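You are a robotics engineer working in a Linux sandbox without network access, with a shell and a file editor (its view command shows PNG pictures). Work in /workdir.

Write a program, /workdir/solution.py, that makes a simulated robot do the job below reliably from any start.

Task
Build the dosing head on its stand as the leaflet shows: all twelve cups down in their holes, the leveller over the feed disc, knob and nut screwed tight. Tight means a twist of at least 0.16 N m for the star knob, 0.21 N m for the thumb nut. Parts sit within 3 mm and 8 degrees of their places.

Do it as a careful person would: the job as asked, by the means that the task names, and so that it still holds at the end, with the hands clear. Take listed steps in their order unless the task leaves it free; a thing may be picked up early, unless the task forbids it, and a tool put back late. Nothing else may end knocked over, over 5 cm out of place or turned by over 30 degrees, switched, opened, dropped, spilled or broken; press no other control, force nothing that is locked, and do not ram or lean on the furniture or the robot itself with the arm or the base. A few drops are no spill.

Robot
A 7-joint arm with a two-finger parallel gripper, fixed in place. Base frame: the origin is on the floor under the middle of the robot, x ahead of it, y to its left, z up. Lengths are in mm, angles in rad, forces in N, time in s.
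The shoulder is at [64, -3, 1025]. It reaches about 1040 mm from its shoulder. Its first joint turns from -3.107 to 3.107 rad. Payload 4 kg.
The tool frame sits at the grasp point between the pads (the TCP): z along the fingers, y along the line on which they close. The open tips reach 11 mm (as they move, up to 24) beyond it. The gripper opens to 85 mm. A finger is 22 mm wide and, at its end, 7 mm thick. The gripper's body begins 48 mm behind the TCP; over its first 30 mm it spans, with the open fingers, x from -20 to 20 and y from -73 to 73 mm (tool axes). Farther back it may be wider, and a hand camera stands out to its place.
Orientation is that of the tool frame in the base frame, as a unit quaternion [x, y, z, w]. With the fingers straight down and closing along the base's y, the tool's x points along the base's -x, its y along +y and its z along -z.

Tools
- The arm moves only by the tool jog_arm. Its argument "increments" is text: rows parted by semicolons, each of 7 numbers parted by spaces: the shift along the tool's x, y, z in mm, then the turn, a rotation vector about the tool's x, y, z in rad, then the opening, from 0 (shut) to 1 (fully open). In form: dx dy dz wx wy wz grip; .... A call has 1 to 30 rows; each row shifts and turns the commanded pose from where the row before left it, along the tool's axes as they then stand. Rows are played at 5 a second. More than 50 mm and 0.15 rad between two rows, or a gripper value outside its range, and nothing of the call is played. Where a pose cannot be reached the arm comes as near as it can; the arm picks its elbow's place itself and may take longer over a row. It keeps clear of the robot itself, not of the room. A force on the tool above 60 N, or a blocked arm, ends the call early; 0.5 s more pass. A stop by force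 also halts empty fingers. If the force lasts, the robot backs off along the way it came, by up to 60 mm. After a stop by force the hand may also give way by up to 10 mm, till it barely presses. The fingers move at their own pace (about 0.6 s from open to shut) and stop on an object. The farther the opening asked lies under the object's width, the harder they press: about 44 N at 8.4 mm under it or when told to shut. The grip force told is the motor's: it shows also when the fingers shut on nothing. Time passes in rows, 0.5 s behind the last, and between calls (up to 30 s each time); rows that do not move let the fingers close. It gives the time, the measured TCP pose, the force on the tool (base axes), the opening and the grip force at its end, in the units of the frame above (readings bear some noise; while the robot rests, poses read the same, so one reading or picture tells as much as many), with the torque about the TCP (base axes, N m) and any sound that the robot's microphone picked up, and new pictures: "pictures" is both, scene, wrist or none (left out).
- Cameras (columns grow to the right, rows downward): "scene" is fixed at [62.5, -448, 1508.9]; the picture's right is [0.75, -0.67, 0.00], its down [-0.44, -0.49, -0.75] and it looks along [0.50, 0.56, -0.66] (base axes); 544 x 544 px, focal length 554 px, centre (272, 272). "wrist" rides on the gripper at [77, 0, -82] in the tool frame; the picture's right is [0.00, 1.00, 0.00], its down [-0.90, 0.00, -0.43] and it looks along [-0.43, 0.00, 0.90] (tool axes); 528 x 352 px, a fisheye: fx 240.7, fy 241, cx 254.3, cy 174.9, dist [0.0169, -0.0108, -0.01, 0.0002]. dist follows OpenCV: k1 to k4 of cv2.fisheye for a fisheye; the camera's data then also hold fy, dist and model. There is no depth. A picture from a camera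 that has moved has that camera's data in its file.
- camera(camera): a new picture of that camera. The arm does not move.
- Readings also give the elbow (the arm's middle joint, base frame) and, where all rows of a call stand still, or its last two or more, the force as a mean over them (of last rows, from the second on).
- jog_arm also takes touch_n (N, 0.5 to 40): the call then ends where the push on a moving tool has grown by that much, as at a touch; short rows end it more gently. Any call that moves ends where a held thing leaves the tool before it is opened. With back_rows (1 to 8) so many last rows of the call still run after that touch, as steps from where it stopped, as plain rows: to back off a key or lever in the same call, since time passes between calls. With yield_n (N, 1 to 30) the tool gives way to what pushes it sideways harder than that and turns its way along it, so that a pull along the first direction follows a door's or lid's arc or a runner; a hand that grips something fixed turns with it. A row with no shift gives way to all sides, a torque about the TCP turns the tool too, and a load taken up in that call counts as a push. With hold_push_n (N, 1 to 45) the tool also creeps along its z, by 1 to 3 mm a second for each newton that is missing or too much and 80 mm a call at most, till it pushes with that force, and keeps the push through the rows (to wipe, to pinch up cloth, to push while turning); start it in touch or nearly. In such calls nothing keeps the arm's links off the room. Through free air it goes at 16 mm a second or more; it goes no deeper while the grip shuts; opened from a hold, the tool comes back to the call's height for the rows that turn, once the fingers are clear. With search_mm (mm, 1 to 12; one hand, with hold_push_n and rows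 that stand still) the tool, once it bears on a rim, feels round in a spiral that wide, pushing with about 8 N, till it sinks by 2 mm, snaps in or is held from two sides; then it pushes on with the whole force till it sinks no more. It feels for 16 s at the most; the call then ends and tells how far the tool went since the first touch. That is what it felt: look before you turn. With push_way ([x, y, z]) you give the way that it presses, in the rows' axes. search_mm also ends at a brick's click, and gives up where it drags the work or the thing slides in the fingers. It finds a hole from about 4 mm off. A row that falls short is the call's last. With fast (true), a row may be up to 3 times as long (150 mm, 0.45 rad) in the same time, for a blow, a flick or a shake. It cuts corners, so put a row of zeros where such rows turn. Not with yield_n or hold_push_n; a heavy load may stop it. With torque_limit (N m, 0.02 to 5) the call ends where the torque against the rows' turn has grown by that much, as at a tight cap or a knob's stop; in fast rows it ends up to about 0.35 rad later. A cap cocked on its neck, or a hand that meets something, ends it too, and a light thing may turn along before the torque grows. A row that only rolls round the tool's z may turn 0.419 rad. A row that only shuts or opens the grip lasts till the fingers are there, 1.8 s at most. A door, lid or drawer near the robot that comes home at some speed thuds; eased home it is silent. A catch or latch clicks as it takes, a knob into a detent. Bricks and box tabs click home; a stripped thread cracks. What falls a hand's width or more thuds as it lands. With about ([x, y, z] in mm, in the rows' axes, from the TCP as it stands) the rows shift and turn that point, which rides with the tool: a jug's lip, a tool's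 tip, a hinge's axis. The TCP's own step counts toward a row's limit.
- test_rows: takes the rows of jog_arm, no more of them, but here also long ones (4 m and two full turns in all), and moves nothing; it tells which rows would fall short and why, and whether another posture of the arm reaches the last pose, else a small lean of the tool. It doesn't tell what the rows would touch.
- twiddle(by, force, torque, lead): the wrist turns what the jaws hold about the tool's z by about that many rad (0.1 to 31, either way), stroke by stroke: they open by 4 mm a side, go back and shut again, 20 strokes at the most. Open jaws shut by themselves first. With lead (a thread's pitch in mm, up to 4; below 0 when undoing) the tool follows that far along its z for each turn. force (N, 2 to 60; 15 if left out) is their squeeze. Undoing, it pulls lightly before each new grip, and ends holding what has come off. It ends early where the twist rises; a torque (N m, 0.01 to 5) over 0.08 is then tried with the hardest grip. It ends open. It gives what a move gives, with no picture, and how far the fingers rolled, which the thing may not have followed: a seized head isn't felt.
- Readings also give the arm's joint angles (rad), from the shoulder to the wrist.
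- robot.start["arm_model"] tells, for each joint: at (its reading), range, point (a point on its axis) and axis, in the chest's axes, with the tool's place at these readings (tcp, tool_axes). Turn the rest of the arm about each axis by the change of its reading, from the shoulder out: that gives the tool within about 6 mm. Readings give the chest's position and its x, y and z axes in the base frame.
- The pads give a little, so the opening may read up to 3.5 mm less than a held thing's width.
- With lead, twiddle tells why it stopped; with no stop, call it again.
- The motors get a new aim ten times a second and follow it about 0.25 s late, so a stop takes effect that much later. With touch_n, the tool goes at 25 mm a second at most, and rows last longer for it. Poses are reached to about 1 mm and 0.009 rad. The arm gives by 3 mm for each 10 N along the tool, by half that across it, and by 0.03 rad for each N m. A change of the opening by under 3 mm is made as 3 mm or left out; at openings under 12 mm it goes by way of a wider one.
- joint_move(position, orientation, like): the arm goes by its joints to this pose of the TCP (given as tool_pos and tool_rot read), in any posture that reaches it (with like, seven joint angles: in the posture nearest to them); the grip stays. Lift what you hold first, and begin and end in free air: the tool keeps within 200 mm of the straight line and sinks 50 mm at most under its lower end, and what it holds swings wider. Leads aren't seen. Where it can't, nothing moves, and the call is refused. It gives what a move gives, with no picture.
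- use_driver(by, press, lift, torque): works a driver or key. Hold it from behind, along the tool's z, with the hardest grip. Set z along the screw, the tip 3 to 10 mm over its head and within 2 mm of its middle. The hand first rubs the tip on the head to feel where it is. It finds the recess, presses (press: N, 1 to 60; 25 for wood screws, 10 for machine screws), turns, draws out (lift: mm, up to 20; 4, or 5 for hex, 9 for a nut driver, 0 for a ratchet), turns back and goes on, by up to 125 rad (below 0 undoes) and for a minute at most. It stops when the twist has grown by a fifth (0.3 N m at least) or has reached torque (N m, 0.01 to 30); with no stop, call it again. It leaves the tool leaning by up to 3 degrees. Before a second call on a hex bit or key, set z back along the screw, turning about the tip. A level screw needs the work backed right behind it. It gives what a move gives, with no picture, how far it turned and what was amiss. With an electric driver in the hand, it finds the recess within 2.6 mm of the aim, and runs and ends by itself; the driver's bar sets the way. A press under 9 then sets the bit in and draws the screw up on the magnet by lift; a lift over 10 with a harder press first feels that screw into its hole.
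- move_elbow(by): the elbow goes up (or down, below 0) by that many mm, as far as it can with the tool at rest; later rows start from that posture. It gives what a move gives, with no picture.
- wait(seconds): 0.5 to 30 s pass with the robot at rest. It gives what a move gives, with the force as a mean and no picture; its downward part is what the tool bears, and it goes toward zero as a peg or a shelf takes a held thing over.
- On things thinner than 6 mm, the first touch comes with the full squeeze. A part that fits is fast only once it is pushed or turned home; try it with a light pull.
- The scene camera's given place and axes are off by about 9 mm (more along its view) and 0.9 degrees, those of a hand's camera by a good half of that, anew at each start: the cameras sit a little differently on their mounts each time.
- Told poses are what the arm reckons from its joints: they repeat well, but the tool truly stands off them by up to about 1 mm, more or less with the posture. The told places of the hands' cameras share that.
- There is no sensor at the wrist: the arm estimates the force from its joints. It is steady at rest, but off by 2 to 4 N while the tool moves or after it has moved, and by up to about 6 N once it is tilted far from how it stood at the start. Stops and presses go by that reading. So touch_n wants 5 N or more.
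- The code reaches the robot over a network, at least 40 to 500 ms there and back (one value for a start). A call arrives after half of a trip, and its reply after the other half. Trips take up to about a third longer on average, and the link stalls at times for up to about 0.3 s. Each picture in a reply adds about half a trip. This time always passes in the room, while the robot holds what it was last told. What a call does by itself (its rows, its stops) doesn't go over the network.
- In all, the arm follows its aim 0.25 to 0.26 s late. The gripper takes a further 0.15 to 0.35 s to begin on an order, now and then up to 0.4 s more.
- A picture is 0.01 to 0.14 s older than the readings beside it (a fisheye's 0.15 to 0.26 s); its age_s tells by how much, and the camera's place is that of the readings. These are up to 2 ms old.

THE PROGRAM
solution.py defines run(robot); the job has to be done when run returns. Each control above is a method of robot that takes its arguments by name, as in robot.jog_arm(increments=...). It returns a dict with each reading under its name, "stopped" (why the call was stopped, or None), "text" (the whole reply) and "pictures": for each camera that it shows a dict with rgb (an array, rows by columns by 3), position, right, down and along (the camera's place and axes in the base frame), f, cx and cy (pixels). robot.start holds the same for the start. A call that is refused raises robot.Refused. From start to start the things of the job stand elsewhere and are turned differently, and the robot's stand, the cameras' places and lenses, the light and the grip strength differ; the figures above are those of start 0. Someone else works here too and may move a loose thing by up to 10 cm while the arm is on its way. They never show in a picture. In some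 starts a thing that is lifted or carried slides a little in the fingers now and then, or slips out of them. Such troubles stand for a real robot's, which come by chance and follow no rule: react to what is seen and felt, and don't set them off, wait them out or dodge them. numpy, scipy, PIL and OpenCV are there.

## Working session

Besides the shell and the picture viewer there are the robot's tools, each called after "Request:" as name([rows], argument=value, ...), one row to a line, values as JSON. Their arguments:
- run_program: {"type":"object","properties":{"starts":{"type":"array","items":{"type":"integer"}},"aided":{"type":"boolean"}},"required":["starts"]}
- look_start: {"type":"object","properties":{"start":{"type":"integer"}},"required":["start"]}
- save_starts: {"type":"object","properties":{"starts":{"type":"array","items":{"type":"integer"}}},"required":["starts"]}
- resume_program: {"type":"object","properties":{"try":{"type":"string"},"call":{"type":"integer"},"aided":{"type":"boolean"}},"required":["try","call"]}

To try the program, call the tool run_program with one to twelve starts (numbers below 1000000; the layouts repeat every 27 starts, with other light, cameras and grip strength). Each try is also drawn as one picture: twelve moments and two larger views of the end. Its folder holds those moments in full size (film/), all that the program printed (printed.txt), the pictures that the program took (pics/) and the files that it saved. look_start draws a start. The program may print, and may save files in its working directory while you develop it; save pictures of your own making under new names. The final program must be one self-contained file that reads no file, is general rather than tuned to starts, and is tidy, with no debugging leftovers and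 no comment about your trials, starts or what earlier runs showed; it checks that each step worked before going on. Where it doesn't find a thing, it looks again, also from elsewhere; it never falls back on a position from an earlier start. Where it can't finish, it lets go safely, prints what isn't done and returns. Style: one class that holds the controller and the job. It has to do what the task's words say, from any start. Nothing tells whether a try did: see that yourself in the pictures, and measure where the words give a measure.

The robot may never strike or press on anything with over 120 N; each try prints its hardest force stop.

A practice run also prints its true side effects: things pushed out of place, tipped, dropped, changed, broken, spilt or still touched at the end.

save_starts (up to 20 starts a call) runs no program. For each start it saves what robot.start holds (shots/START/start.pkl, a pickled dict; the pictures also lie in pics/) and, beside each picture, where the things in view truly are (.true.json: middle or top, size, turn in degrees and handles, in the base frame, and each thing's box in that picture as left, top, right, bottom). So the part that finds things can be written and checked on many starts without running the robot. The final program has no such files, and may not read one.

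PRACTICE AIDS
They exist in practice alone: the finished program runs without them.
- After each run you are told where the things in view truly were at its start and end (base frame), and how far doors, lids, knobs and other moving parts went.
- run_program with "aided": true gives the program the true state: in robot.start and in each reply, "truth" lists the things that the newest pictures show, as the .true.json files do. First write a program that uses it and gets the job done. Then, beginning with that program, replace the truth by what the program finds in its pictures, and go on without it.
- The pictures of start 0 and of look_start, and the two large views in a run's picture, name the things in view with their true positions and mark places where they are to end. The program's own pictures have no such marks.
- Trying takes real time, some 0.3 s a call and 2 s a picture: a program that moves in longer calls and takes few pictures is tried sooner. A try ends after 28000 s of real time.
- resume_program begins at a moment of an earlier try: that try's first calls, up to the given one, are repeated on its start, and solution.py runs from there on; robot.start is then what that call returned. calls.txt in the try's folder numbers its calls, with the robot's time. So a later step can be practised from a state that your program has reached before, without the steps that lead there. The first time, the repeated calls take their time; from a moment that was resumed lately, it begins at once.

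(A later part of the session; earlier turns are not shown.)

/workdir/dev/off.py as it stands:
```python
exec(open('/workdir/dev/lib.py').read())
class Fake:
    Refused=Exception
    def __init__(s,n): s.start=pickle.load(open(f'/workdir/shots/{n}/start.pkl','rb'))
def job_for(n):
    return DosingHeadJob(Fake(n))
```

```bash
cd /workdir && sed -n 1,406p src/d_vision.py
```

```text
# ---------------------------------------------------------------- seeing

MOUNT_SPREAD = (5, 5, 10, 0.01, 0.01, 0.01)     # how far the wrist camera may be off its told pose
LEAST_SCORE = 0.42                              # for an upright thing to count as seen


def tool_pose(reply):
    return frame(reply['tool_pos'], Rotation.from_quat(reply['tool_rot']).as_rotvec())


def make_view(reply, mount, balance):
    """The wrist picture of a reply, ready for measuring. mount corrects the camera's told pose, balance its colours."""
    picture = reply['pictures']['wrist']
    axes = np.array([picture['right'], picture['down'], picture['along']], float).T
    view = SimpleNamespace(
        told=frame(picture['position'], Rotation.from_matrix(axes).as_rotvec()), tool=tool_pose(reply),
        opening=reply['grip_width'], focal=np.array([picture['f'], picture['fy']]),
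        centre=np.array([picture['cx'], picture['cy']]), lens=[*picture['dist'][::-1], 1.0], balance=balance,
        image=cv2.GaussianBlur(picture['rgb'].astype(np.float32), (0, 0), 0.6))
    view.field = edge_field(view.image, 3.0)
    remount(view, mount)
    return view


def remount(view, mount):
    """Sets the camera's pose and marks the pixels that show the room rather than the hand."""
    view.camera = view.told @ mount
    rows, columns = np.indices(view.image.shape[:2])
    view.clear = (np.hypot(columns - view.centre[0], rows - view.centre[1]) < 0.96 * view.focal[0]).astype(np.float32)
    hand = [apply(view.tool, block_surface(block, 12.0)) for block in hand_blocks(view.opening)[:11]]
    view.clear = cv2.erode(without(view, hand).clear, np.ones((5, 5), np.uint8), borderValue=0)
    view.level = np.median(view.image[view.clear > 0].mean(-1))


def without(view, bodies):
    """The view less the pixels that these convex bodies cover."""
    view = altered(view, clear=view.clear.copy())
    for points in bodies:
        pixels = project(view, points)
        if np.linalg.norm(pixels - view.centre, axis=1).min() < 1.2 * view.focal[0]:
            cv2.fillConvexPoly(view.clear, cv2.convexHull(np.round(pixels).astype(np.int32)), 0)
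    return view


def project(view, points, camera=None):
    camera = view.camera if camera is None else camera
    local = (points - camera[:3, 3]) @ camera[:3, :3]
    off_axis = np.hypot(local[..., 0], local[..., 1]) + 1e-9
    angle = np.arctan2(off_axis, local[..., 2])
    scale = angle * np.polyval(view.lens, np.minimum(angle, 1.1) ** 2) / off_axis
    return local[..., :2] * scale[..., None] * view.focal + view.centre


def sample(image, pixels, method=cv2.INTER_LINEAR):
    flat = pixels.reshape(-1, pixels.shape[-2], 2).astype(np.float32)
    return cv2.remap(image, flat, None, method).reshape(pixels.shape[:-1] + image.shape[2:])


def edge_field(image, noise):
    """For each pixel, twice the angle of its edge's normal, as a vector that is 1 long on clear edges."""
    gx, gy = (cv2.Sobel(image, cv2.CV_32F, *order, scale=1 / 8) for order in ((1, 0), (0, 1)))
    xx, yy, xy = (gx * gx).sum(-1), (gy * gy).sum(-1), (gx * gy).sum(-1)
    return np.stack([xx - yy, 2 * xy], -1) / (xx + yy + noise ** 2)[..., None]


def doubled(tangents):
    """What edge_field shows on edges that run along these unit tangents."""
    x, y = tangents[..., 0], tangents[..., 1]
    return np.stack([y * y - x * x, -2 * x * y], -1)


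def tint(rgb):
    """log(red / green) and log(blue / green), which a shadow hardly changes."""
    return np.log((rgb[..., ::2] + 8) / (rgb[..., 1:2] + 8))


def likeness(view, kind, rgb):
    """How well colours of this picture suit the kind, from 0 to 1."""
    red, blue, spread, darkest, brightest = kind.colour
    light = (rgb.mean(-1) + 8) / (view.level + 8)
    off = ((tint(np.minimum(rgb * view.balance, 255)) - (red, blue)) ** 2).sum(-1) / spread ** 2
    off += (np.log(light / np.clip(light, darkest, brightest)) / 0.15) ** 2
    return np.exp(-0.5 * off)


def white_balance(views, stand):
    """The gains for red, green and blue that make the stand's disc look as grey as it is."""
    tints = np.vstack([tint(sample(view.image, project(view, apply(stand, BASE_DISC.patch)))) for view in views])
    red, blue = np.exp(np.clip(BASE_DISC.colour[:2] - np.median(tints, axis=0), -0.3, 0.3))
    return np.array([red, 1.0, blue]) / min(red, 1.0, blue)


def edge_pixels(view, edges, poses):
    """Pixels and unit tangents of a thing's edges, for one pose or a stack of them."""
    turned = np.swapaxes(poses[..., :3, :3], -1, -2)
    points = edges[:, :3] @ turned + poses[..., None, :3, 3]
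    pixels = project(view, points)
    tangents = project(view, points + 0.1 * edges[:, 3:] @ turned) - pixels
    return pixels, tangents / (np.linalg.norm(tangents, axis=-1, keepdims=True) + 1e-12)


def support(views, kind, poses, enough=0.4):
    """How well the pictures' edges bear out each of these poses, from about 0 to 1, if enough of the thing shows."""
    poses = np.array(poses).reshape(-1, 4, 4)
    total, count = np.zeros(len(poses)), np.zeros(len(poses))
    for view in views:
        edges = outline(kind, poses[len(poses) // 2], view.camera[:3, 3])
        pixels, tangents = edge_pixels(view, edges, poses)
        clear = sample(view.clear, pixels)
        total += ((sample(view.field, pixels) * doubled(tangents)).sum(-1) * clear).sum(1)
        count += np.maximum(clear.sum(1), enough * len(edges))
    return total / count


def nudge(kind, pose, change):
    """The pose shifted and turned in its own axes, about the middle of the thing's top face."""
    return pose @ frame(UP * kind.face + change[:3], change[3:6]) @ frame(-UP * kind.face)


def match_edges(view, kind, pose, reach):
    """Looks across each edge of the thing for the picture's edge: points, pixels, normals and weights."""
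    edges = outline(kind, pose, view.camera[:3, 3])
    pixels, tangents = edge_pixels(view, edges, pose)
    normals = tangents[:, ::-1] * (1, -1)
    offsets = np.arange(-reach - 0.75, reach + 0.8, 0.25)
    across = pixels[:, None] + offsets[:, None] * normals[:, None]
    profile = sum(sample(view.image, across + side * tangents[:, None], cv2.INTER_CUBIC) for side in (-1, 0, 1)) / 3
    slope = np.linalg.norm(profile[:, 4:] - profile[:, :-4], axis=2)
    before, middle, after, offsets = slope[:, :-2], slope[:, 1:-1], slope[:, 2:], offsets[3:-3]
    merit = np.sqrt(middle) * (middle >= before) * (middle > after) * np.exp(-0.7 * (offsets / reach) ** 2)
    best = np.arange(len(edges)), merit.argmax(1)
    vertex = (before - after)[best] / np.minimum((before - 2 * middle + after)[best], -1e-6) / 8
    found = pixels + (offsets[best[1]] + vertex)[:, None] * normals
    weights = np.clip((middle[best] - 3) / 15, 0, 1) * (merit[best] > 0) * (sample(view.clear, pixels) > 0.99)
    return edges[:, :3], found, normals, weights


def fit(views, kind, pose, spread, reaches=(3.5, 2.5, 1.5, 1.5), mount=None):
    """Fits a thing's edges to the pictures and returns its pose.

    spread tells how far the pose may be off along and about its own axes. Given a mount and six more
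    numbers for it, the camera's mounting is fitted as well and returned with the pose.
    """
    with_mount = mount is not None
    spread = np.array(spread, float)
    free = np.flatnonzero(spread)
    change = np.zeros(len(spread))

    def errors(change, matches):
        placed = nudge(kind, pose, change)
        cameras = [view.told @ mount @ frame(change[6:9], change[9:]) if with_mount else None for view in views]
        return np.concatenate([((project(view, apply(placed, points), camera) - found) * normals).sum(1)
                               for view, camera, (points, found, normals, _) in zip(views, cameras, matches)])

    for reach in reaches:
        for view in views if with_mount else ():
            view.camera = view.told @ mount @ frame(change[6:9], change[9:])
        matches = [match_edges(view, kind, nudge(kind, pose, change), reach) for view in views]
        trust = np.concatenate([match[3] for match in matches])
        error = errors(change, matches)
        slopes = np.stack([(errors(change + 0.01 * np.diag(spread)[i], matches) - error) / 0.01 for i in free], 1)
        step, strayed = np.zeros(len(free)), change[free] / spread[free]
        for scale in (reach, reach / 2, reach / 4, reach / 4):
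            weighted = slopes.T * trust / (1 + ((error + slopes @ step) / scale) ** 2)
            step = -np.linalg.solve(weighted @ slopes + np.eye(len(free)), weighted @ error + strayed)
        change[free] += step * spread[free]
    pose = nudge(kind, pose, change)
    return (pose, mount @ frame(change[6:9], change[9:])) if with_mount else pose


def nearest(views, pose, count):
    return sorted(views, key=lambda view: gap(view.camera, pose))[:count]


def best_of(views, kind, poses):
    return poses[int(np.argmax(support(views, kind, poses)))]


def best_near(views, kind, pose):
    """The best of the poses that lie within a few mm of this one, at its height."""
    steps = np.arange(-3, 3.1, 0.75)
    return best_of(views, kind, [shifted(pose, shift) for shift in grid(steps, steps, [0])])


def locate(view, kind, pose):
    """The pose of an upright thing that is known to within a few mm, and how well the picture bears it out."""
    pose = fit([view], kind, best_near([view], kind, pose), upright_spread(kind, 1.0))
    return pose, support([view], kind, pose)[0]


def overhead(views, xs, ys, z, measure):
    """The pictures laid on the level z: the mean of the three layers that measure(view, rgb) gives, and the cover."""
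    total, cover = (np.zeros((len(ys), len(xs), depth), np.float32) for depth in (3, 1))
    for view in views:
        eye = view.camera[:3, 3]
        span = 1.15 * (eye[2] - z)
        columns, rows = np.flatnonzero(abs(xs - eye[0]) < span), np.flatnonzero(abs(ys - eye[1]) < span)
        if min(len(columns), len(rows)) < 8:
            continue
        window = np.s_[rows[0]:rows[-1] + 1, columns[0]:columns[-1] + 1]
        x, y = np.meshgrid(xs[columns], ys[rows])
        pixels = project(view, np.stack([x, y, np.full_like(x, z)], -1))
        weight = sample(view.clear, pixels) * np.maximum(0, 1 - ((x - eye[0]) ** 2 + (y - eye[1]) ** 2) / span ** 2)
        total[window] += measure(view, sample(view.image, pixels)) * weight[..., None]
        cover[window] += weight[..., None]
    return total / (cover + 0.03), cover[..., 0]


def stamp(points, values, cell):
    """A kernel that takes the mean of values times the map, over these points round its middle."""
    half = int(abs(points[:, :2]).max() / cell) + 2
    kernel = np.zeros((2 * half + 1, 2 * half + 1), np.float32)
    index = np.round(points[:, :2] / cell).astype(int) + half
    np.add.at(kernel, (index[:, 1], index[:, 0]), values / len(points))
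    return kernel


def candidates(views, kind, low, high, bench, limit, cell=1.5, turns=None):
    """The likeliest upright poses of a kind between two corners of the bench, as (score, pose)."""
    xs, ys = (np.arange(a - kind.radius, b + kind.radius, cell) for a, b in zip(low, high))
    field = overhead(views, xs, ys, bench + kind.face,
                     lambda view, rgb: np.dstack([edge_field(rgb, 4.0), likeness(view, kind, rgb)]))[0]
    like = field[..., 2]
    edges = kind.edges[kind.edges[:, 2] == kind.face]
    score, yaws = np.zeros_like(like), np.zeros_like(like)
    for yaw in np.arange(*(turns or (0, kind.period)), 4.0 / kind.radius) if kind.period else [0.0]:
        turn = upright((0, 0, 0), yaw)
        points, marks = apply(turn, edges[:, :3]), doubled(apply(turn, edges[:, 3:]))
        shape = sum(cv2.filter2D(field[..., i], -1, stamp(points, marks[:, i], cell)) for i in (0, 1))
        merit = shape * (0.25 + 0.75 * cv2.filter2D(like, -1, stamp(apply(turn, kind.patch), 1.0, cell)))
        yaws[merit > score] = yaw
        score = np.maximum(score, merit)
    rows, columns = np.nonzero((score == cv2.dilate(score, np.ones((15, 15), np.uint8))) & (score > 0.1))
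    found = [(float(score[r, c]), upright((xs[c], ys[r], bench), yaws[r, c])) for r, c in zip(rows, columns)]
    return sorted(found, key=lambda item: -item[0])[:limit]


def calibrate(near, far, pose):
    """The stand's pose and, roughly, the camera's mounting, from near views of the stand and farther ones."""
    pose, mount = fit(near, BASE_DISC, pose, [10, 10, 0, 0, 0, 0, *MOUNT_SPREAD], (16, 10, 6, 3, 2), np.eye(4))
    pose = best_of(near, STAND, [upright(pose[:3, 3], yaw) for yaw in np.arange(0, TURN, 0.01)])
    for view in near + far:
        remount(view, mount)
    return fit(near + far, STAND, pose, [10, 10, 0, 0, 0, 0.05, *MOUNT_SPREAD], (2.5, 2, 1.5, 1.5), mount)


def sight(views, things):
    """Each clear sight of a thing on the bench, as the camera's ray to the middle of its top face."""
    sightings = []
    for view, thing in itertools.product(views, things):
        if thing.kind is thing.kind.part is not LEVELLER and on_bench(thing) and shows(view, thing):
            pose = fit([view], thing.kind, thing.pose, upright_spread(thing.kind), (2.5, 1.5, 1.5))
            if support([view], thing.kind, pose)[0] > 0.55:
                ray = apply(np.linalg.inv(view.camera) @ pose, UP * thing.kind.face)
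                sightings.append(SimpleNamespace(told=view.told, ray=ray, thing=thing))
    return sightings


def refine_mount(sightings):
    """The camera's mounting under which all sightings of each thing agree best."""
    told, rays = np.array([s.told for s in sightings]), np.array([s.ray for s in sightings])
    heights = np.array([BENCH + s.thing.kind.face for s in sightings])
    noise = 0.2 + np.linalg.norm(rays, axis=1) / 600
    shares = np.array([[one.thing is other.thing for one in sightings] for other in sightings]) / noise ** 2
    shares /= shares.sum(1, keepdims=True)

    def errors(change):
        cameras = told @ frame(*(change * MOUNT_SPREAD).reshape(2, 3))
        ways = np.einsum('nij,nj->ni', cameras[:, :3, :3], rays)
        points = cameras[:, :2, 3] + ways[:, :2] * ((heights - cameras[:, 2, 3]) / ways[:, 2])[:, None]
        return np.concatenate([((points - shares @ points) / noise[:, None]).ravel(), change])

    return frame(*(least_squares(errors, np.zeros(6), loss='soft_l1').x * MOUNT_SPREAD).reshape(2, 3))


def detect(views, kinds, low, high, bench, cell=1.5):
    """The upright things of these kinds between two corners of the bench, the surest first."""
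    found = [(score + is_disc(kind), kind, pose) for kind, count in kinds for look in kind.looks
             for score, pose in candidates(views, look, low, high, bench, count + 5, cell) if score > LEAST_SCORE]
    things, counts = [], {kind.name: count for kind, count in kinds}
    for score, kind, pose in sorted(found, key=lambda item: -item[0]):
        thing = make_thing(kind, pose, score)
        if counts[kind.name] and not any(overlap(thing, other) for other in things):
            counts[kind.name] -= 1
            thing.pose = fit(nearest(views, pose, 5), kind, pose, upright_spread(kind), (2, 1.5, 1.5))
            things.append(thing)
    return things


def unexplained(view, things):
    """The view with only those edges in its field that are too sharp for shadows and belong to none of the things."""
    field = edge_field(view.image, 1.0)
    slope = np.sqrt(sum(cv2.Sobel(view.image, -1, *order, scale=1 / 8) ** 2 for order in ((1, 0), (0, 1))).sum(-1))
    pixels, normals = np.dstack(np.indices(slope.shape)[::-1]), unit(np.arctan2(field[..., 1], field[..., 0]) / 2)
    crest = np.maximum(0, slope - sum(sample(slope, pixels + side * normals[..., :2]) for side in (-2, 2)) / 2)
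    field *= (crest ** 2 / (crest ** 2 + 2.0))[..., None]
    explained = np.zeros(slope.shape, np.uint8)
    for thing in things:
        if is_disc(thing.kind):     # it hides what came before it
            rim = project(view, apply(thing.pose, circle(thing.kind.radius - 2, thing.kind.face)[:, :3]))
            cv2.fillConvexPoly(explained, np.round(rim).astype(np.int32), 0)
        for edges in [outline(thing.kind, thing.pose, view.camera[:3, 3]), *thing.kind.faint]:
            known = np.zeros_like(field)
            pixels, tangents = edge_pixels(view, edges, thing.pose)
            ends = np.round([pixels - 4 * tangents, pixels + 4 * tangents]).astype(int)
            for start, end, mark in zip(*ends, doubled(tangents)):
                cv2.line(known, start, end, mark, 4)
            explained[(field * known).sum(-1) > 0.3 * np.linalg.norm(field, axis=-1)] = 1
    field[explained > 0] = 0
    return altered(view, field=1.3 * cv2.GaussianBlur(field, (0, 0), 0.7))


def liveliness(views, part, points):
    """How much there is to see round each point, in edges and in the part's colour, going by all views of it."""
    total, count = np.zeros(len(points)), np.zeros(len(points))
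    for view in views:
        edges, colour = np.linalg.norm(view.field, axis=-1), likeness(view, part, view.image)
        layers = cv2.GaussianBlur(np.dstack([edges * view.clear, colour * view.clear, view.clear]), (0, 0), 7)
        edges, colour, clear = sample(layers, project(view, points)).T
        weight = clear * (np.linalg.norm((points - view.camera[:3, 3])[:, :2], axis=1) < 330)
        total += weight * np.sqrt(edges * (0.2 * clear + colour)) / (clear + 0.05)
        count += weight
    return total / (count + 0.2)


def stack(kind, yaw, points):
    """Poses that have the middle of the thing's footprint at each of these points."""
    poses = np.repeat([upright((0, 0, 0), yaw) @ frame(-middle_of(kind))], len(points), axis=0)
    poses[:, :3, 3] += points
    return poses


def evidence(views, kind, poses):
    """The support of these poses by all the cues to a fallen part."""
    return sum(weight * support(views, cue, poses, 0.7) for weight, cue in kind.cues or [(1.0, kind)])


def berths(kind, tile):
    """The points of a tile of the relief, at the heights that the lowest point of such a thing may have there."""
    if is_disc(kind):
        return np.vstack([tile[::3] * (1, 1, 0) + UP * (BENCH + height) for height in (0, 12, 26, 44)])
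    if kind.slant > 0.5:        # so steep a slant needs a hole in a disc
        return np.vstack([tile[tile[:, 2] > BENCH + 30] - UP * depth for depth in (1, 6, 11, 16)])
    raised = tile[tile[:, 2] > BENCH + 1]
    if kind.slant:
        return np.vstack([raised - 4 * UP, raised + UP, tile * (1, 1, 0) + UP * BENCH]) if len(raised) else raised
    if kind is NUT:             # its boss may have sunk into a cup
        return np.vstack([tile, raised - 5 * UP])
    return np.vstack([tile, raised + 3 * UP])


def resting(views, kinds, tiles):
    """Things of these kinds that the pictures may bear out, resting near any of the points in these tiles."""
    soft = [altered(view, field=cv2.GaussianBlur(view.field, (0, 0), 1.2)) for view in views]
    tries = []
    for kind, tile in itertools.product(kinds, tiles):
        points, step = berths(kind, tile), TURN / 18 if kind.slant else 7 / kind.radius
        for yaw in np.arange(0, kind.period or 0.01, step) if len(points) else ():
            poses = stack(kind, yaw, points)
            scores = evidence(nearest(soft, poses[0], 3), kind, poses)
            tries.append(make_thing(kind, poses[scores.argmax()], scores.max()))
    tries = sorted(tries, key=lambda thing: -thing.score)[:1500]
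    things = sorted(tries, key=lambda thing: -thing.score * colouring(views, thing))[:80]
    for thing in things:
        kind, near = thing.kind, nearest(views, thing.pose, 3)
        free = 0.3 if on_bench(thing) and not kind.slant else 1.0
        middle = middle_of(kind) + UP * kind.height / 2
        spread = [1.5, 1.5, 1.5 * free, 0.1 * free, 0.1 * free, 0.1 * bool(kind.period)]
        pose = fit(near, kind, best_near(near, kind, thing.pose), spread, (2.5, 2, 1.5, 1.5))
        thing.note = round(float(thing.score), 2), round(float(np.arccos(min(pose[2, 2], 1))), 2), float(support(near, thing.kind, pose)[0].round(2))  #DEV
        thing.pose = upright(apply(pose, middle), yaw_of(pose)) @ frame(-middle)
        askew = kind.radius * np.linalg.norm(pose[:2, 2])
        thing.score = evidence(near, kind, pose)[0] * np.exp(-(askew / 8) ** 2) * colouring(views, thing)
        if thing.pose[2, 3] < BENCH + 3:
            thing.pose[2, 3] = BENCH
    return things


def colouring(views, thing):
    """How well the thing's colour shows where it would be, from 0.3 to 1."""
    total = count = 0.0
    points = 0.8 * apply(thing.pose, thing.kind.patch) + 0.2 * centre_of(thing)
    for view in nearest(views, thing.pose, 3):
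        pixels = project(view, points)
        clear = sample(view.clear, pixels)
        total += (clear * likeness(view, thing.kind, sample(view.image, pixels))).sum()
        count += clear.sum()
    return 0.3 + 0.7 * total / (count + 3)


def upright_spread(kind, spread=2.0):
    """How a thing that stands upright may be off."""
    return [spread, spread, 0, 0, 0, 0.05 if kind.period else 0]


def overlap(one, other):
    return any(np.hypot(a[0] - b[0], a[1] - b[1]) < a[3] + b[3] - 5 for a in columns_of(one) for b in columns_of(other))


def shows(view, thing):
    """Whether the thing's top would lie plainly in this view."""
    points = apply(thing.pose, thing.kind.patch)
    steep = gap(view.camera, thing.pose) < 0.8 * (view.camera[2, 3] - points[0, 2])
    return steep and sample(view.clear, project(view, points)).mean() > 0.9
```

```bash
cd /workdir && sed -n 1,319p src/b_shapes.py
```

```text
# ---------------------------------------------------------------- the things of the job

def loop(points):
    """A closed curve as rows of point and tangent."""
    tangents = np.roll(points, -1, 0) - np.roll(points, 1, 0)
    return np.hstack([points, tangents / np.linalg.norm(tangents, axis=1, keepdims=True)])


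def circle(radius, z, centre=(0, 0, 0)):
    count = int(np.clip(2.2 * radius, 10, 72))
    return loop(radius * unit(np.arange(count) * TURN / count) + centre + UP * z)


def drum(x, y, radius, foot, top):
    """The points of an upright cylinder's two rims."""
    return np.vstack([circle(radius, z, (x, y, 0))[:, :3] for z in (foot, top)])


def line(a, b, step=4.0):
    a, b = np.array(a, float), np.array(b, float)
    length = np.linalg.norm(b - a)
    count = max(2, int(length / step))
    points = a + (b - a) * (np.arange(count)[:, None] + 0.5) / count
    return np.hstack([points, np.tile((b - a) / length, (count, 1))])


def polygon(corners, z, step):
    corners = [(x, y, z) for x, y in corners]
    return np.vstack([line(a, b, step) for a, b in zip(corners, corners[1:] + corners[:1])])


def holes(radius, z):
    return np.vstack([circle(radius, z, HOLE_PITCH * unit(a)) for a in SIXTHS + TURN / 12])


def star(radius, z):
    angles = np.arange(60) * TURN / 60
    return loop(radius * (1 + 0.145 * np.cos(6 * angles))[:, None] * unit(angles) + UP * z)


def make_kind(name, colour, face, patch, walls, edges, period=0.0, bulk=None, grips=(), faint=()):
    """One sort of thing.

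    colour: log(red / green), log(blue / green), their spread, and the range of its brightness
        relative to the picture's
    face: height of the top face by which it is sought; patch: points of that face
    walls: its round bodies as (x, radius, foot, top)
    edges: its other edges; period: the turn after which it looks the same (0: it is round)
    bulk: the room that it takes, as (x, inner radius, outer radius, top)
    grips: the ways to hold it; faint: further edges, too unsteady to measure by
    """
    rims = [circle(r, z, (x, 0, 0)) for x, r, foot, top in walls for z in (foot, top)[top - foot < 4:]]
    bulk = [(x, 0, r, top) for x, r, _, top in walls] if bulk is None else bulk
    kind = SimpleNamespace(name=name, colour=colour, face=face, patch=np.vstack(patch)[:, :3], walls=walls,
                           edges=np.vstack(rims + edges), period=period, bulk=bulk, grips=grips, body=np.eye(4),
                           height=max(b[3] for b in bulk), radius=max(abs(b[0]) + b[2] for b in bulk))
    kind.part, kind.solids, kind.faint, kind.slant, kind.cues, kind.looks = kind, [], faint, 0.0, [], [kind]
    return kind


def make_grip(width, tips, floor=0.0, x=0.0, headings=None, askew=False, rough=None):
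    """The fingers close to width at x, their tips at the height tips and clear of the height floor.

    askew: they come in wide open and out of line, and the part turns into line as they close
    rough: they come in at this opening and take the part however it turns, at that width or more
    """
    return SimpleNamespace(width=width, tips=tips, floor=floor, x=x, headings=headings, askew=askew, rough=rough,
                           opening=min(rough or width + (FULL_OPENING if askew else 14), FULL_OPENING),
                           release=min(rough or width + 8, FULL_OPENING))


def ring_kind(name, colour, bore, walls, *tips):
    _, radius, _, height = walls[0]
    return make_kind(name, colour, height, [circle((radius + bore) / 2, height)], walls,
                     [circle(bore, 0), circle(bore, height)], grips=[make_grip(2 * radius, z) for z in tips])


ACROSS, ENDWISE = (0, np.pi), (np.pi / 2, -np.pi / 2)       # headings that close along a part's y or x
ASKEW = tuple(grid(ACROSS, np.arange(-7, 8) * 0.15).sum(1))
PLATE = [(115, 80), (-85, 80), (-85, -80), (115, -80)]
SCREWS = [(x - 10 * np.sign(x), y - 10 * np.sign(y), 0) for x, y in PLATE]
OVER_PLATE, OVER_SCREWS = 12, 15                            # heights at which the fingertips clear these
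BASE_DISC = make_kind('base disc', (-0.025, 0.02, 0.25, 0.3, 0.8), 18, [circle(r, 18) for r in (35, 50, 68)],
                      [(0, 76, 10, 18)], [])
STAND = make_kind(
    'stand', BASE_DISC.colour, 18, [BASE_DISC.patch], BASE_DISC.walls,
    [polygon(PLATE, 10, 9.0)] + [circle(4.5, 13, screw) for screw in SCREWS],
    bulk=[(0, 0, 76, 18), (0, 0, 9.6, 96), (0, 0, 4, 114), (POST_OFFSET, 0, 9, 58), (POST_OFFSET, 0, 7, 106),
          (POST_OFFSET, 0, 4, 122)], faint=[polygon(PLATE, 0, 6.0)])
BUSH = ring_kind('thrust bush', (0.3, -0.55, 0.25, 0.3, 3.0), 10.1, [(0, 16, 0, 16)], 4)
BUSH.looks.append(altered(      # where glare washes out its top face, its bore still shows the colour
    BUSH, colour=(0.35, -0.55, 0.25, 0.2, 0.55), patch=circle(7.1, BUSH.face)[:, :3]))
SPACER = ring_kind('dose spacer', (0.9, -0.05, 0.4, 0.3, 3.0), 10.1, [(0, 16, 0, 12)], 3)
SLEEVE = ring_kind('post sleeve', (0.07, -0.6, 0.35, 0.6, 3.0), 7.4, [(0, 11, 0, 26)], OVER_PLATE, OVER_SCREWS)
NUT = ring_kind('thumb nut', (0.16, -0.9, 0.3, 0.3, 3.0), 3.9, [(0, 14, 5.5, 16), (0, 8.5, 0, 5.5)], 5, OVER_PLATE)
WIDE_CUP = ring_kind('wide cup', (-0.06, -0.02, 0.16, 0.4, 3.0), 13.7, [(0, 19, 26.5, 27.5), (0, 16, 0, 26.5)], 17, 23)
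NARROW_CUP = ring_kind('narrow cup', (0.0, -0.02, 0.13, 1.15, 3.0), 10.6, [(0, 16, 45, 47), (0, 12.3, 0, 45)], 35, 42)
CUP_DISC = make_kind(
    'cup disc', (-0.42, 0.36, 0.28, 0.3, 3.0), 8, [circle(27, 8), circle(71, 8)], [(0, 75, 0, 8), (0, 15.6, 8, 26)],
    [holes(16.6, 8)], TURN / 6, grips=[make_grip(32, 12, floor=8)], faint=[holes(16.6, 0)])
FEED_DISC = make_kind(
    'feed disc', (-0.03, 0.0, 0.14, 0.85, 3.0), 6, [circle(27, 6), circle(68, 6)], [(0, 15.6, 6, 24)],
    [holes(12.9, 6), circle(75, 16)], TURN / 6, bulk=[(0, 0, 75, 6), (0, 71, 75, 16), (0, 0, 16, 24)],
    grips=[make_grip(32, 10, floor=6)], faint=[holes(12.9, 0), circle(71, 6), circle(71, 16), circle(75, 0)])
KNOB = make_kind(
    'star knob', (-0.02, 0.0, 0.16, 0.05, 0.82), 22, [circle(8, 22), circle(14, 22)], [(0, 11, 0, 10)],
    [star(17.7, 22), star(18.6, 10.5), circle(3.8, 0)] + [circle(3.8, 22)] * 3, TURN / 6, bulk=[(0, 0, 22, 22)],
    grips=[make_grip(39, tips, headings=tuple(SIXTHS)) for tips in (8, OVER_PLATE, OVER_SCREWS)])
KNOB.walls.append((0, 16, 11, 22))
LEVELLER = make_kind(
    'leveller', (-0.7, -0.46, 0.28, 0.3, 3.0), 20, [line((-62, 0, 20), (-8, 0, 20))], [],
    [circle(11, 20)[circle(11, 20)[:, 0] > -6], polygon([(5.2, 5.2), (-5.2, 5.2), (-5.2, -5.2), (5.2, -5.2)], 20, 2.0),
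     line((-10, 7.8, 20), (-66, 7.8, 20)), line((-10, -7.8, 20), (-66, -7.8, 20)), line((-66, -7, 20), (-66, 7, 20))],
    TURN, bulk=[(0, 0, 11, 20)] + [(x, 0, 8, 20) for x in range(-58, -10, 6)],
    grips=[make_grip(18.5, 8, x=-24, headings=ACROSS), make_grip(77, 8, x=-27.5, headings=ENDWISE),
           *(make_grip(18.5, 8, x=x, headings=ASKEW, askew=True) for x in (-27.5, -40)),
           make_grip(18.5, OVER_PLATE, x=-24, headings=ACROSS), make_grip(77, OVER_SCREWS, x=-27.5, headings=ENDWISE)])
LEAFLET_WIDTH, LEAFLET_DEPTH, LEAFLET_HEIGHT = 430.0, 165.0, 260.0
LEAFLET_FOOT = make_kind(
    'leaflet', (0.0, -0.04, 0.12, 1.1, 3.0), 0, [line((x, -205, 0), (x, 205, 0)) for x in (4, 8, 14)], [],
    [line((0, -210, 0), (0, 210, 0))], TURN, bulk=[(0, 0, 210, 0)])
COUNTS = [(CUP_DISC, 1), (FEED_DISC, 1), (LEVELLER, 1), (SPACER, 1), (KNOB, 1), (SLEEVE, 1), (BUSH, 1), (NUT, 1),
          (NARROW_CUP, 6), (WIDE_CUP, 6)]


def is_disc(kind):
    return kind.part is CUP_DISC or kind.part is FEED_DISC


def is_cup(kind):
    return kind.part is WIDE_CUP or kind.part is NARROW_CUP


def body_points(kind):
    return apply(kind.body, np.vstack([drum(x, 0, outer, 0, top) for x, _, outer, top in kind.part.bulk]))


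def middle_of(kind):
    """The middle of a thing's footprint, in its own frame."""
    points = body_points(kind)
    return (points.min(0) + points.max(0)) * (0.5, 0.5, 0)


def extent_of(kind):
    """How far a thing's footprint reaches from its middle."""
    return np.linalg.norm((body_points(kind) - middle_of(kind))[:, :2], axis=1).max()


def rough_grips(kind):
    """The last resorts for moving a thing that is small enough: round its middle, from any side."""
    heights = [z for z in kind.height / 2 + np.array([-4, 0, 4]) if z > 2 and extent_of(kind) < 50]
    return [make_grip(16, tips, x=middle_of(kind)[0], rough=2 * extent_of(kind) + 6) for tips in heights]


def hidden(points, eye, walls):
    """Which points a thing's own round bodies hide from the eye (all in the thing's frame)."""
    ray = eye - points
    rise = np.where(abs(ray[:, 2]) < 1e-6, 1e-6, ray[:, 2])
    blocked = np.zeros(len(points), bool)
    for x, radius, foot, top in walls:
        near, far = np.sort([(foot + 0.2 - points[:, 2]) / rise, (top - 0.2 - points[:, 2]) / rise], axis=0)
        start = points[:, :2] - (x, 0)
        closest = -(start * ray[:, :2]).sum(1) / ((ray[:, :2] ** 2).sum(1) + 1e-9)
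        closest = np.clip(closest, np.maximum(near, 0), np.maximum(far, 0))
        blocked |= (far > 0) & (np.linalg.norm(start + closest[:, None] * ray[:, :2], axis=1) < radius - 0.02)
    return blocked


def silhouette(solids, eye):
    """The contour of convex solids as the eye sees them, laid in a plane through their middle."""
    ray = np.vstack(solids).mean(0) - eye
    depth = np.linalg.norm(ray)
    camera = frame(eye, (0, np.arccos(ray[2] / depth), 0))
    camera[:3, :3] = upright(eye, np.arctan2(ray[1], ray[0]))[:3, :3] @ camera[:3, :3]
    mask, scale = np.zeros((480, 480), np.uint8), min(4.0, 350 / np.ptp(np.vstack(solids), axis=0).max())
    for solid in solids:
        local = apply(np.linalg.inv(camera), solid)
        pixels = 240.5 + scale * depth * local[:, :2] / local[:, 2:]
        cv2.fillConvexPoly(mask, cv2.convexHull(pixels.astype(np.int32)), 1)
    contour = max(cv2.findContours(mask, cv2.RETR_EXTERNAL, cv2.CHAIN_APPROX_NONE)[0], key=len)[::6, 0]
    return loop(apply(camera, np.column_stack([(contour - 240) / scale, np.full(len(contour), depth)])))


def outline(kind, pose, eye):
    """The edges of a thing that show from the eye, in the thing's frame."""
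    if kind.solids:
        return silhouette(kind.solids, apply(np.linalg.inv(pose), eye))
    eye = apply(np.linalg.inv(pose @ kind.body), eye)
    edges = [kind.edges]
    for x, radius, foot, top in kind.walls:
        distance = np.hypot(eye[0] - x, eye[1])
        if distance > 1.5 * radius and top - foot > 10:
            for side in (-1, 1):
                at = (x, 0, 0) + radius * unit(np.arctan2(eye[1], eye[0] - x) + side * np.arccos(radius / distance))
                edges.append(line(at + UP * foot, at + UP * top, 3.0))
    edges = np.vstack(edges)
    edges = edges[~hidden(edges[:, :3], eye, kind.walls)]
    return np.hstack([apply(kind.body, edges[:, :3]), edges[:, 3:] @ kind.body[:3, :3].T])


def solids_of(part):
    """A part as a few convex solids, each given by its points."""
    rounds = [(x, 0, radius, foot, top) for x, radius, foot, top in part.walls]
    if part is KNOB:
        rounds += [(x, y, 5.8, 11, 21.5) for x, y, _ in 15.5 * unit(SIXTHS)]
    if is_cup(part):
        rounds.append((0, 0, part.radius, part.height - 3.5, part.height))
    if part is FEED_DISC:
        rounds.append((0, 0, part.radius, 0, 16))
    solids = [drum(*one) for one in rounds]
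    if part is LEVELLER:
        solids = [body_points(part)[:48], grid((-66, 0), (-7.8, 7.8), (14, 20)), grid((-66, -35), (-2, 2), (0, 14))]
    return solids


def fallen_kind(righted, tilt, grips, roll=0.0):
    """A part as it rests after a fall, turned by tilt. A quarter turn back makes it the kind righted.

    On its side it is known by its silhouette, upside down by its edges.
    """
    part = righted.part
    body = frame(turn=tilt) @ upright(-UP * part.height / 2, roll)
    inverted = body[2, 2] < -0.9
    heights = apply(body, np.vstack(solids_of(part)))[:, 2]
    body, height = shifted(body, -UP * heights.min()), np.ptp(heights)
    bulk = [(x, 0, outer if inverted else np.hypot(outer, part.height / 2), height) for x, _, outer, _ in part.bulk]
    solids, edges = [apply(body, solid) for solid in solids_of(part)], part.edges.copy()
    if inverted and is_cup(part):       # it tapers at its foot
        edges[edges[:, 2] == 0, :2] *= 0.945
    return altered(
        part, name=f'{"upturned" if inverted else "toppled"} {part.name}', righted=righted, body=body, grips=grips,
        period=part.period if inverted else TURN, solids=[] if inverted else solids, edges=edges,
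        patch=apply(body, part.patch), face=height / 2, height=height, bulk=bulk,
        radius=max(abs(b[0]) + b[2] for b in bulk))


def falls_of(part, width, slope=0.0, upturned=(), roll=0.0):
    """The ways in which a round part may come to rest: on its side and, given grips for that, upside down."""
    low, high, near_top = width / 2 - 8, width / 2 - 2, max(part.height / 2 - 3.5, 6)
    grips = [make_grip(width, tips, x=x, headings=ACROSS) for tips, x in ((low, near_top), (high, near_top), (high, 0))]
    grips += [make_grip(part.height, tips, headings=ENDWISE) for tips in (low, max(OVER_SCREWS, high))]
    toppled = fallen_kind(part, (0, np.pi / 2 - slope, 0), grips, roll)
    if part is WIDE_CUP:        # its bright sides mirror the bench, but highlights run along it
        streaks = np.vstack([line(at + 3 * UP, at + 21 * UP) for at in -16 * unit(np.arange(-0.8, 0.9, 0.1))])
        toppled.cues = [(1.0, toppled), (0.4, altered(toppled, edges=streaks, walls=[], solids=[]))]
    return [toppled] + ([fallen_kind(toppled, (0, np.pi, 0), upturned, roll)] if upturned else [])


def slanting_kind(righted, width, tilt):
    """A round part at a slant, as it may rest in a hole, on a rim or on another part."""
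    part, kind = righted.part, fallen_kind(righted, (0, tilt, 0), [])
    x, _, z = apply(kind.body, UP * (part.height / 2 + np.sign(np.cos(tilt)) * max(part.height / 2 - 8, 0)))
    kind.grips = [make_grip(width, z - below, x=x, headings=ACROSS) for below in ((1, -2) if is_disc(part) else (9, 3))]
    kind.name, kind.slant, kind.period = f'slanting {part.name}', min(tilt, np.pi - tilt), TURN
    kind.edges = kind.edges[abs((kind.edges[:, :2] * kind.edges[:, 3:5]).sum(1)) < 0.01]    # those round its axis
    kind.cues = [(0.55, altered(kind, solids=[apply(kind.body, solid) for solid in solids_of(part)])), (0.55, kind)]
    kind.solids = []
    return kind


LENGTHWISE = [make_grip(77, tips, x=-27.5, headings=ENDWISE) for tips in (4, OVER_PLATE)]
FALLS = (falls_of(BUSH, 32) + falls_of(SPACER, 32) + falls_of(SLEEVE, 22)
         + falls_of(WIDE_CUP, 35, 0.135, [make_grip(31, 13)]) + falls_of(NARROW_CUP, 28, 0.085, [make_grip(24.6, 28)])
         + falls_of(NUT, 29.2, 0, [make_grip(29.2, 2), make_grip(17, OVER_PLATE)])
         + falls_of(KNOB, 42, 0, [make_grip(42, 2, headings=tuple(SIXTHS)), make_grip(22, OVER_SCREWS)], TURN / 12)
         + [fallen_kind(LEVELLER, (side * np.pi / 2, 0, 0), LENGTHWISE) for side in (-1, 1)])
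FALLS.append(fallen_kind(FALLS[-1], (np.pi, 0, 0), LENGTHWISE))
SLANTS = [slanting_kind(kind.righted, kind.grips[0].width, tilt) for kind in FALLS if kind.part is not LEVELLER
          for tilt in ((0.3, 0.6, 0.9, 1.2) if kind.solids else (np.pi - 0.33,))]
SLANTS += [slanting_kind(disc, 32, tilt) for disc in (CUP_DISC, FEED_DISC) for tilt in (0.07, 0.15, 0.24, 0.34, 0.45)]


def rests_of(part):
    """The kinds as which a part may be found after a fall."""
    return [part] + [kind for kind in FALLS + SLANTS if kind.part is part]


def make_step(kind, place, foot, entry, drop=0.0, inside=0.0, plumb=False):
    """Where a part goes: on the spindle, on the post, or into the holes of a disc.

    foot, entry: height of its underside over the bench when it is home, and when it first meets the work
    drop: how far above home the hand may plan to let it go, to slide down by itself
    inside: how far above home it counts as put in; plumb: it needs an upright hand
    """
    return SimpleNamespace(kind=kind, place=place, foot=foot, entry=entry, drop=drop, inside=inside, plumb=plumb)


STEPS = ([make_step(BUSH, 'spindle', 18, 114, drop=12, inside=20), make_step(CUP_DISC, 'spindle', 34, 114, drop=3)]
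         + [make_step(WIDE_CUP, CUP_DISC, 19, 42, drop=13, inside=16)] * 6
         + [make_step(SPACER, 'spindle', 60, 114, drop=8, inside=12), make_step(FEED_DISC, 'spindle', 72, 114)]
         + [make_step(NARROW_CUP, FEED_DISC, 36, 78, drop=18, inside=26)] * 6
         + [make_step(KNOB, 'spindle', 96, 114, inside=12.5, plumb=True),
            make_step(SLEEVE, 'post', 58, 122, inside=8),
            make_step(LEVELLER, 'post', 84, 122, plumb=True),
            make_step(NUT, 'post', 104, 122, inside=12.5, plumb=True)])


def make_thing(kind, pose, score=1.0):
    return SimpleNamespace(kind=kind, pose=pose, score=score)


def centre_of(thing):
    return apply(thing.pose, middle_of(thing.kind) + UP * thing.kind.height / 2)


def on_bench(thing):
    return thing.pose[2, 3] < BENCH + 1


def top_of(kind):
    """The kind as it shows once it is fitted: its top face alone."""
    return altered(kind, edges=kind.edges[kind.edges[:, 2] >= kind.face])


def columns_of(thing):
    """The room that a thing takes, as upright columns (x, y, inner radius, outer radius, top)."""
    return [(*apply(thing.pose, np.array([x, 0, 0.0]))[:2], inner, outer, thing.pose[2, 3] + top)
            for x, inner, outer, top in thing.kind.bulk]
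```

```bash
cd /workdir && cat dev/bench.py dev/lib.py dev/hook.py dev/ed.py dev/sum.sh; ls runs | tail -30 | tr '\n' ' '; cat runs/043_start57/log.txt | cut -c1-260 | head -60
```

```text
exec(open('/workdir/dev/off.py').read())
ALL={k.name:k for k in FALLS+SLANTS}; ALL.update(KINDS)
_R={}
def cases(d,tags=('recognise','stand','suspects'),maxn=3):
    return [S for S in pickle.load(open(d+'/snaps.pkl','rb')) if S['tag'] in tags and S['n']<=maxn]
def load(d,S):
    L=_R.setdefault(d,None) or replies(d); _R[d]=L
    job=job_for(0); job.shoulder=S['shoulder']; job.mount=S['mount']; job.stand=make_thing(STAND,S['stand']); job.leaflet=S['leaflet']; job.work_area=S['work_area']
    job.loose=[make_thing(ALL[n],p,s) for n,p,s in S['loose']]; job.built=[make_thing(ALL[n],p,s) for n,p,s in S['built']]
    if S['tag']=='stand': job.loose=[t for t in job.loose if on_bench(t)]
    job.steps=STEPS[len(STEPS)-S['left']:]
    vs=[P(d,n,job.mount,L) for n in range(S['pic']-S['n']+1,S['pic']+1)]
    part=KINDS[S['part']] if 'part' in S else ALL[S['rests'][0]].part
    T=[]
    for v in vs:
        for t in v.reply.get('truth',[]):
            c=np.array(t['centre'])
            if part.name in t['name'] and all(np.linalg.norm(c-centre_of(k))>8 for k in job.loose+job.built) and all(np.linalg.norm(c-u['centre'])>3 for u in T): T.append(t)
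    return job,vs,part,T
def crop(v,c,size=200,half=45):
    m=project(v,np.array(c,float)[None])[0]; sc=size/(2*half)
    return cv2.warpAffine(np.clip(v.image,0,255).astype(np.uint8),np.array([[sc,0,size/2-m[0]*sc],[0,sc,size/2-m[1]*sc]]),(size,size),flags=cv2.INTER_CUBIC)
import sys,glob,pickle,json,time
exec(''.join(open(f).read() for f in sorted(glob.glob('/workdir/src/*.py'))))
def V(f,mount=np.eye(4)):
    r=pickle.load(open(f,'rb')); v=make_view(r,mount,np.ones(3)); v.reply=r; v.name=f.split('/')[-1][:-4]; return v
def save(f,rgb): cv2.imwrite(f,np.ascontiguousarray(np.clip(rgb,0,255).astype(np.uint8)[:,:,::-1]))
def tile(ims,cols):
    ims=list(ims)
    while len(ims)%cols: ims.append(ims[0]*0)
    return np.vstack([np.hstack(ims[i:i+cols]) for i in range(0,len(ims),cols)])
def over(v,kind,pose,size=380,pad=10,txt=None):
    e=outline(kind,pose,v.camera[:3,3]); uv=project(v,apply(pose,e[:,:3])); m=(uv.min(0)+uv.max(0))/2; h=(uv.max(0)-uv.min(0)).max()/2+pad; sc=size/(2*h)
    im=cv2.warpAffine(np.clip(v.image,0,255).astype(np.uint8),np.array([[sc,0,size/2-m[0]*sc],[0,sc,size/2-m[1]*sc]]),(size,size),flags=cv2.INTER_CUBIC)
    ok=sample(v.clear,uv)>.99
    for u,o in zip((uv-m)*sc+size/2,ok): cv2.circle(im,(int(u[0]*16),int(u[1]*16)),18,(255,0,255) if o else (0,255,255),-1,cv2.LINE_AA,4)
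    cv2.putText(im,txt or getattr(v,'name',''),(4,16),0,.5,(255,255,0),1); return im
np.set_printoptions(suppress=True,precision=2,linewidth=220)
def log(*a): print(*a)
def truth_of(*a): return ''
def replies(d):
    L=[]; f=open(d+'/replies.pkl','rb')
    while True:
        try: L.append(pickle.load(f))
        except EOFError: return L
def P(d,n,mount=np.eye(4),L=None):
    r=[r for r in (L or replies(d)) if r.get('pic')==n][0]
    r['pictures']['wrist']['rgb']=cv2.imread(sorted(glob.glob(d+'/pics/*_wrist.png'),key=lambda f:int(f.split('/')[-1].split('_')[0]))[n])[:,:,::-1].copy(); v=make_view(r,mount,np.ones(3)); v.reply=r; v.name=str(n); return v

def state(d):
    return pickle.load(open(d+'/state.pkl','rb'))
def picks(d):
    """(kind name, [pic far, pic close, pic grasp]) from a run's log"""
    out=[]; pics=[]; name=None
    for l in open(d+'/log.txt'):
        if l.startswith('STEP'): name=' '.join(l.split()[1:-1])
        if l.startswith('  [pic'): pics.append(int(l.split()[1]))
        if l.startswith('grasp'): out.append((name,pics[-3:]))
    return out
KINDS={k.name:k for k,_ in COUNTS}


# ================= development hook (not part of the final program)
import pickle as _pk, time as _tm
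np.set_printoptions(suppress=True, precision=2, linewidth=250)
_LOG = []
def log(*a):
    with open('log.txt', 'a') as f: print(*a, file=f)
def truth_of(job, kind, pose, view=None):
    c = apply(pose @ kind.body, UP * kind.part.height / 2 + ((-27, 0, 0) if kind.part is LEVELLER else (0, 0, 0)))
    T = [t for t in getattr(job.robot, 'truth', []) if kind.part.name in t['name']]
    if not T: return ''
    t = min(T, key=lambda t: np.linalg.norm(np.array(t['centre']) - c))
    return 'true-believed %s tilt %s' % ((np.array(t['centre']) - c).round(1), t.get('tilt'))
class _Spy:
    def __init__(s, r): s._r = r; s.start = r.start; s.Refused = r.Refused; s.n = 0; s.pics = 0; s.truth = []; s.last = {}
    def __getattr__(s, name):
        f = getattr(s._r, name)
        def call(**k):
            r = f(**k); s.n += 1
            d = {**getattr(s, 'last', {}), **{a: b for a, b in r.items() if a not in ('pictures', 'text')}}; s.last = {a: b for a, b in d.items() if a != 'truth'}
            if r.get('pictures'):
                s.pics += 1; s.truth = r.get('truth', [])
                d['pictures'] = {c: {a: b for a, b in p.items() if a != 'rgb'} for c, p in r['pictures'].items()}; d['pic'] = s.pics
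                log('  [pic %d call %d]' % (s.pics, s.n))
            d['args'] = k; d['call'] = s.n; d['name'] = name
            with open('replies.pkl', 'ab') as g: _pk.dump(d, g)
            extra = [l for l in r['text'].split('\n') if l.split(':')[0] not in ('clock', 'tool_pos', 'tool_rot', 'ft_force', 'torque', 'grip_width', 'grasp_force', 'joint angles', 'elbow', 'chest position', 'chest axes', 'mean force', "joints allow a turn about the tool's z of", 'fingers rolled', 'strokes') and 'changed by as much' not in l and 'twist at' not in l]
            if extra and name not in ('camera', 'wait'): log('  ! call', s.n, r.get('clock'), r.get('tool_pos'), r.get('grip_width'), extra)
            return r
        return call
def _snap(job):
    pack = lambda t: (t.kind.name, t.pose.copy(), t.score)
    return dict(mount=job.mount, stand=job.stand and job.stand.pose.copy(), leaflet=job.leaflet, work_area=job.work_area, shoulder=job.shoulder,
                loose=[pack(t) for t in job.loose], built=[pack(t) for t in job.built], left=len(job.steps), pic=job.robot.pics, call=job.robot.n)
class _Job(DosingHeadJob):
    snaps = None
    def _keep(s, tag, **more):
        s.snaps = (s.snaps or []) + [dict(_snap(s), tag=tag, **more)]; _pk.dump(s.snaps, open('snaps.pkl', 'wb'))
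    def survey(s):
        super().survey(); s._keep('survey')
    def suspects(s, views, rests, middle, reach):
        s._keep('suspects', n=len(views), rests=[k.name for k in rests], middle=middle, reach=reach); return super().suspects(views, rests, middle, reach)
def run(robot):
    t = _tm.process_time(); job = _Job(_Spy(robot)); job.work(); _pk.dump(_snap(job), open('state.pkl', 'wb')); log('END cpu', round(_tm.process_time() - t), 'left', len(job.steps))
def sub(f,a,b):
    s=open(f).read(); assert s.count(a)==1,(f,a,s.count(a)); open(f,'w').write(s.replace(a,b))
def between(f,a,b,new):
    s=open(f).read(); assert s.count(a)==1,(f,a,s.count(a)); i=s.index(a); j=s.index(b,i+1); open(f,'w').write(s[:i]+new+s[j:])
A,B,C,D,J=('/workdir/src/'+n for n in ('a_head.py','b_shapes.py','c_hand.py','d_vision.py','e_job.py'))
#!/bin/bash
# short summary of unusual events in runs
for d in "$@"; do echo "== $d"; grep -E '^(mount|SETB|DROP|perched|forget|search|probe|END|  !)|MOVED' $d/log.txt | grep -v 'first touch' | cut -c1-170; done
040_start238 040_start239 041_start123457 041_start17336 041_start240 041_start241 041_start242 041_start300017 041_start48092 041_start5401 041_start555555 041_start777001 041_start90271 041_start999998 042_start2700 042_start2702 042_start2703 042_start2706 042_start2707 042_start2708 042_start2709 042_start2711 042_start2712 042_start2714 042_start2715 042_start2716 043_start2700 043_start57 043_start61 043_start73 unwound [362.6, 291.5, 1099.9] [0.754, 0.255, -0.012, 1.389, 0.002, 1.494, 0.005]
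  [pic 1 call 4]
  [pic 2 call 7]
  [pic 3 call 10]
  [pic 4 call 13]
  [pic 5 call 16]
  [pic 6 call 19]
  [pic 7 call 22]
  [pic 8 call 25]
  [pic 9 call 28]
  [pic 10 call 31]
  [pic 11 call 34]
  [pic 12 call 37]
stand [0.47, 0.56, 0.72, 0.83, 0.63]
  [pic 13 call 40]
  [pic 14 call 43]
  [pic 15 call 46]
  [pic 16 call 50]
calibrated [604.12 265.19 740.  ] -0.7864089149749813 [1.37 1.19 1.08] [0.76]
leaflet [(0.8600721955299377, array([781.62, 311.32]), np.float64(48.59966462409213))]
seen [('feed disc', [781.7, 131.2], 1.82), ('cup disc', [429.6, 420.6], 1.76), ('narrow cup', [728.5, -114.8], 0.92), ('dose spacer', [522.4, 24.8], 0.9), ('narrow cup', [686.5, -44.5], 0.89), ('narrow cup', [621.8, -103.8], 0.89), ('narrow cup', [817.1, -16.5
mount 44 [1.22 2.39 2.58] [604.11 264.88] [1.02 1.   1.02]
STEP thrust bush 81.2
plan thrust bush 13.3 (-0.48, 32, 4)
  [pic 17 call 53]
seen [('thrust bush', [410.6, 197.8], 0.85), ('wide cup', [494.6, 125.5], 0.78), ('wide cup', [379.4, 279.2], 0.55), ('wide cup', [347.3, 296.6], 0.51)]
  [pic 18 call 56]
sure thrust bush 0.83
  [pic 19 call 59]
grasp [ 5.42  0.07 24.26] [ 5.03 -0.06 24.48] [0.9] 31.6
release [604.1 264.9 758. ] 6.3 0.0
  [pic 20 call 64]
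hold [0.77] 0.77 [-0.02 -0.01  0.02] 0.86 [-0.12 -1.49 -0.85] [ 0.01 -0.02] true-believed [-0.6  1.7 -0. ] tilt 0 1.7 
entry [-0.38  0.53 99.31]
DROPPED at 3.0
SETBACK the thrust bush slipped out of the fingers 
  [pic 21 call 75]
  [pic 22 call 80]
  [pic 23 call 85]
suspects 24 [('thrust bush', [604.0, 265.0, 758.0], 0.43, (0.46, 0.02, 0.65)), ('toppled thrust bush', [626.0, 242.0, 758.0], 0.06, (0.13, 0.0, 0.19)), ('slanting thrust bush', [611.0, 270.0, 820.0], 0.0, (0.06, 0.01, 0.1))] true-believed [-0.  -0.4  0.2] tilt
SETBACK the thrust bush fell into its place 
plan cup disc 6.1 (0.0, 32, 12)
  [pic 24 call 89]
seen [('cup disc', [430.5, 421.1], 1.76), ('wide cup', [326.2, 552.2], 0.79), ('wide cup', [355.3, 528.9], 0.61)]
  [pic 25 call 92]
sure cup disc 0.93
  [pic 26 call 95]
grasp [ 0.18  0.2  22.7 ] [ 0.3  -0.27 22.7 ] [0.94] 31.6
release [604.1 264.9 774. ] 6.1 0.0
  [pic 27 call 100]
hold [0.89] 0.9 [0.09 0.02 0.35] 0.9 [0.16 0.05 0.43] [ 0.01 -0.  ] true-believed [0.  0.1 0. ] tilt 0 0.53 
entry [-0.02  0.27 83.05]
DROPPED at 8.5
SETBACK the cup disc slipped out of the fingers 
  [pic 28 call 110]
  [pic 29 call 115]
  [pic 30 call 120]
suspects 24 [('cup disc', [604.0, 265.0, 767.0], 0.27, (0.3, 0.01, 0.38))] true-believed [ 0.7 -0.2  7.1] tilt 0
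  [pic 31 call 124]
  [pic 32 call 127]
```

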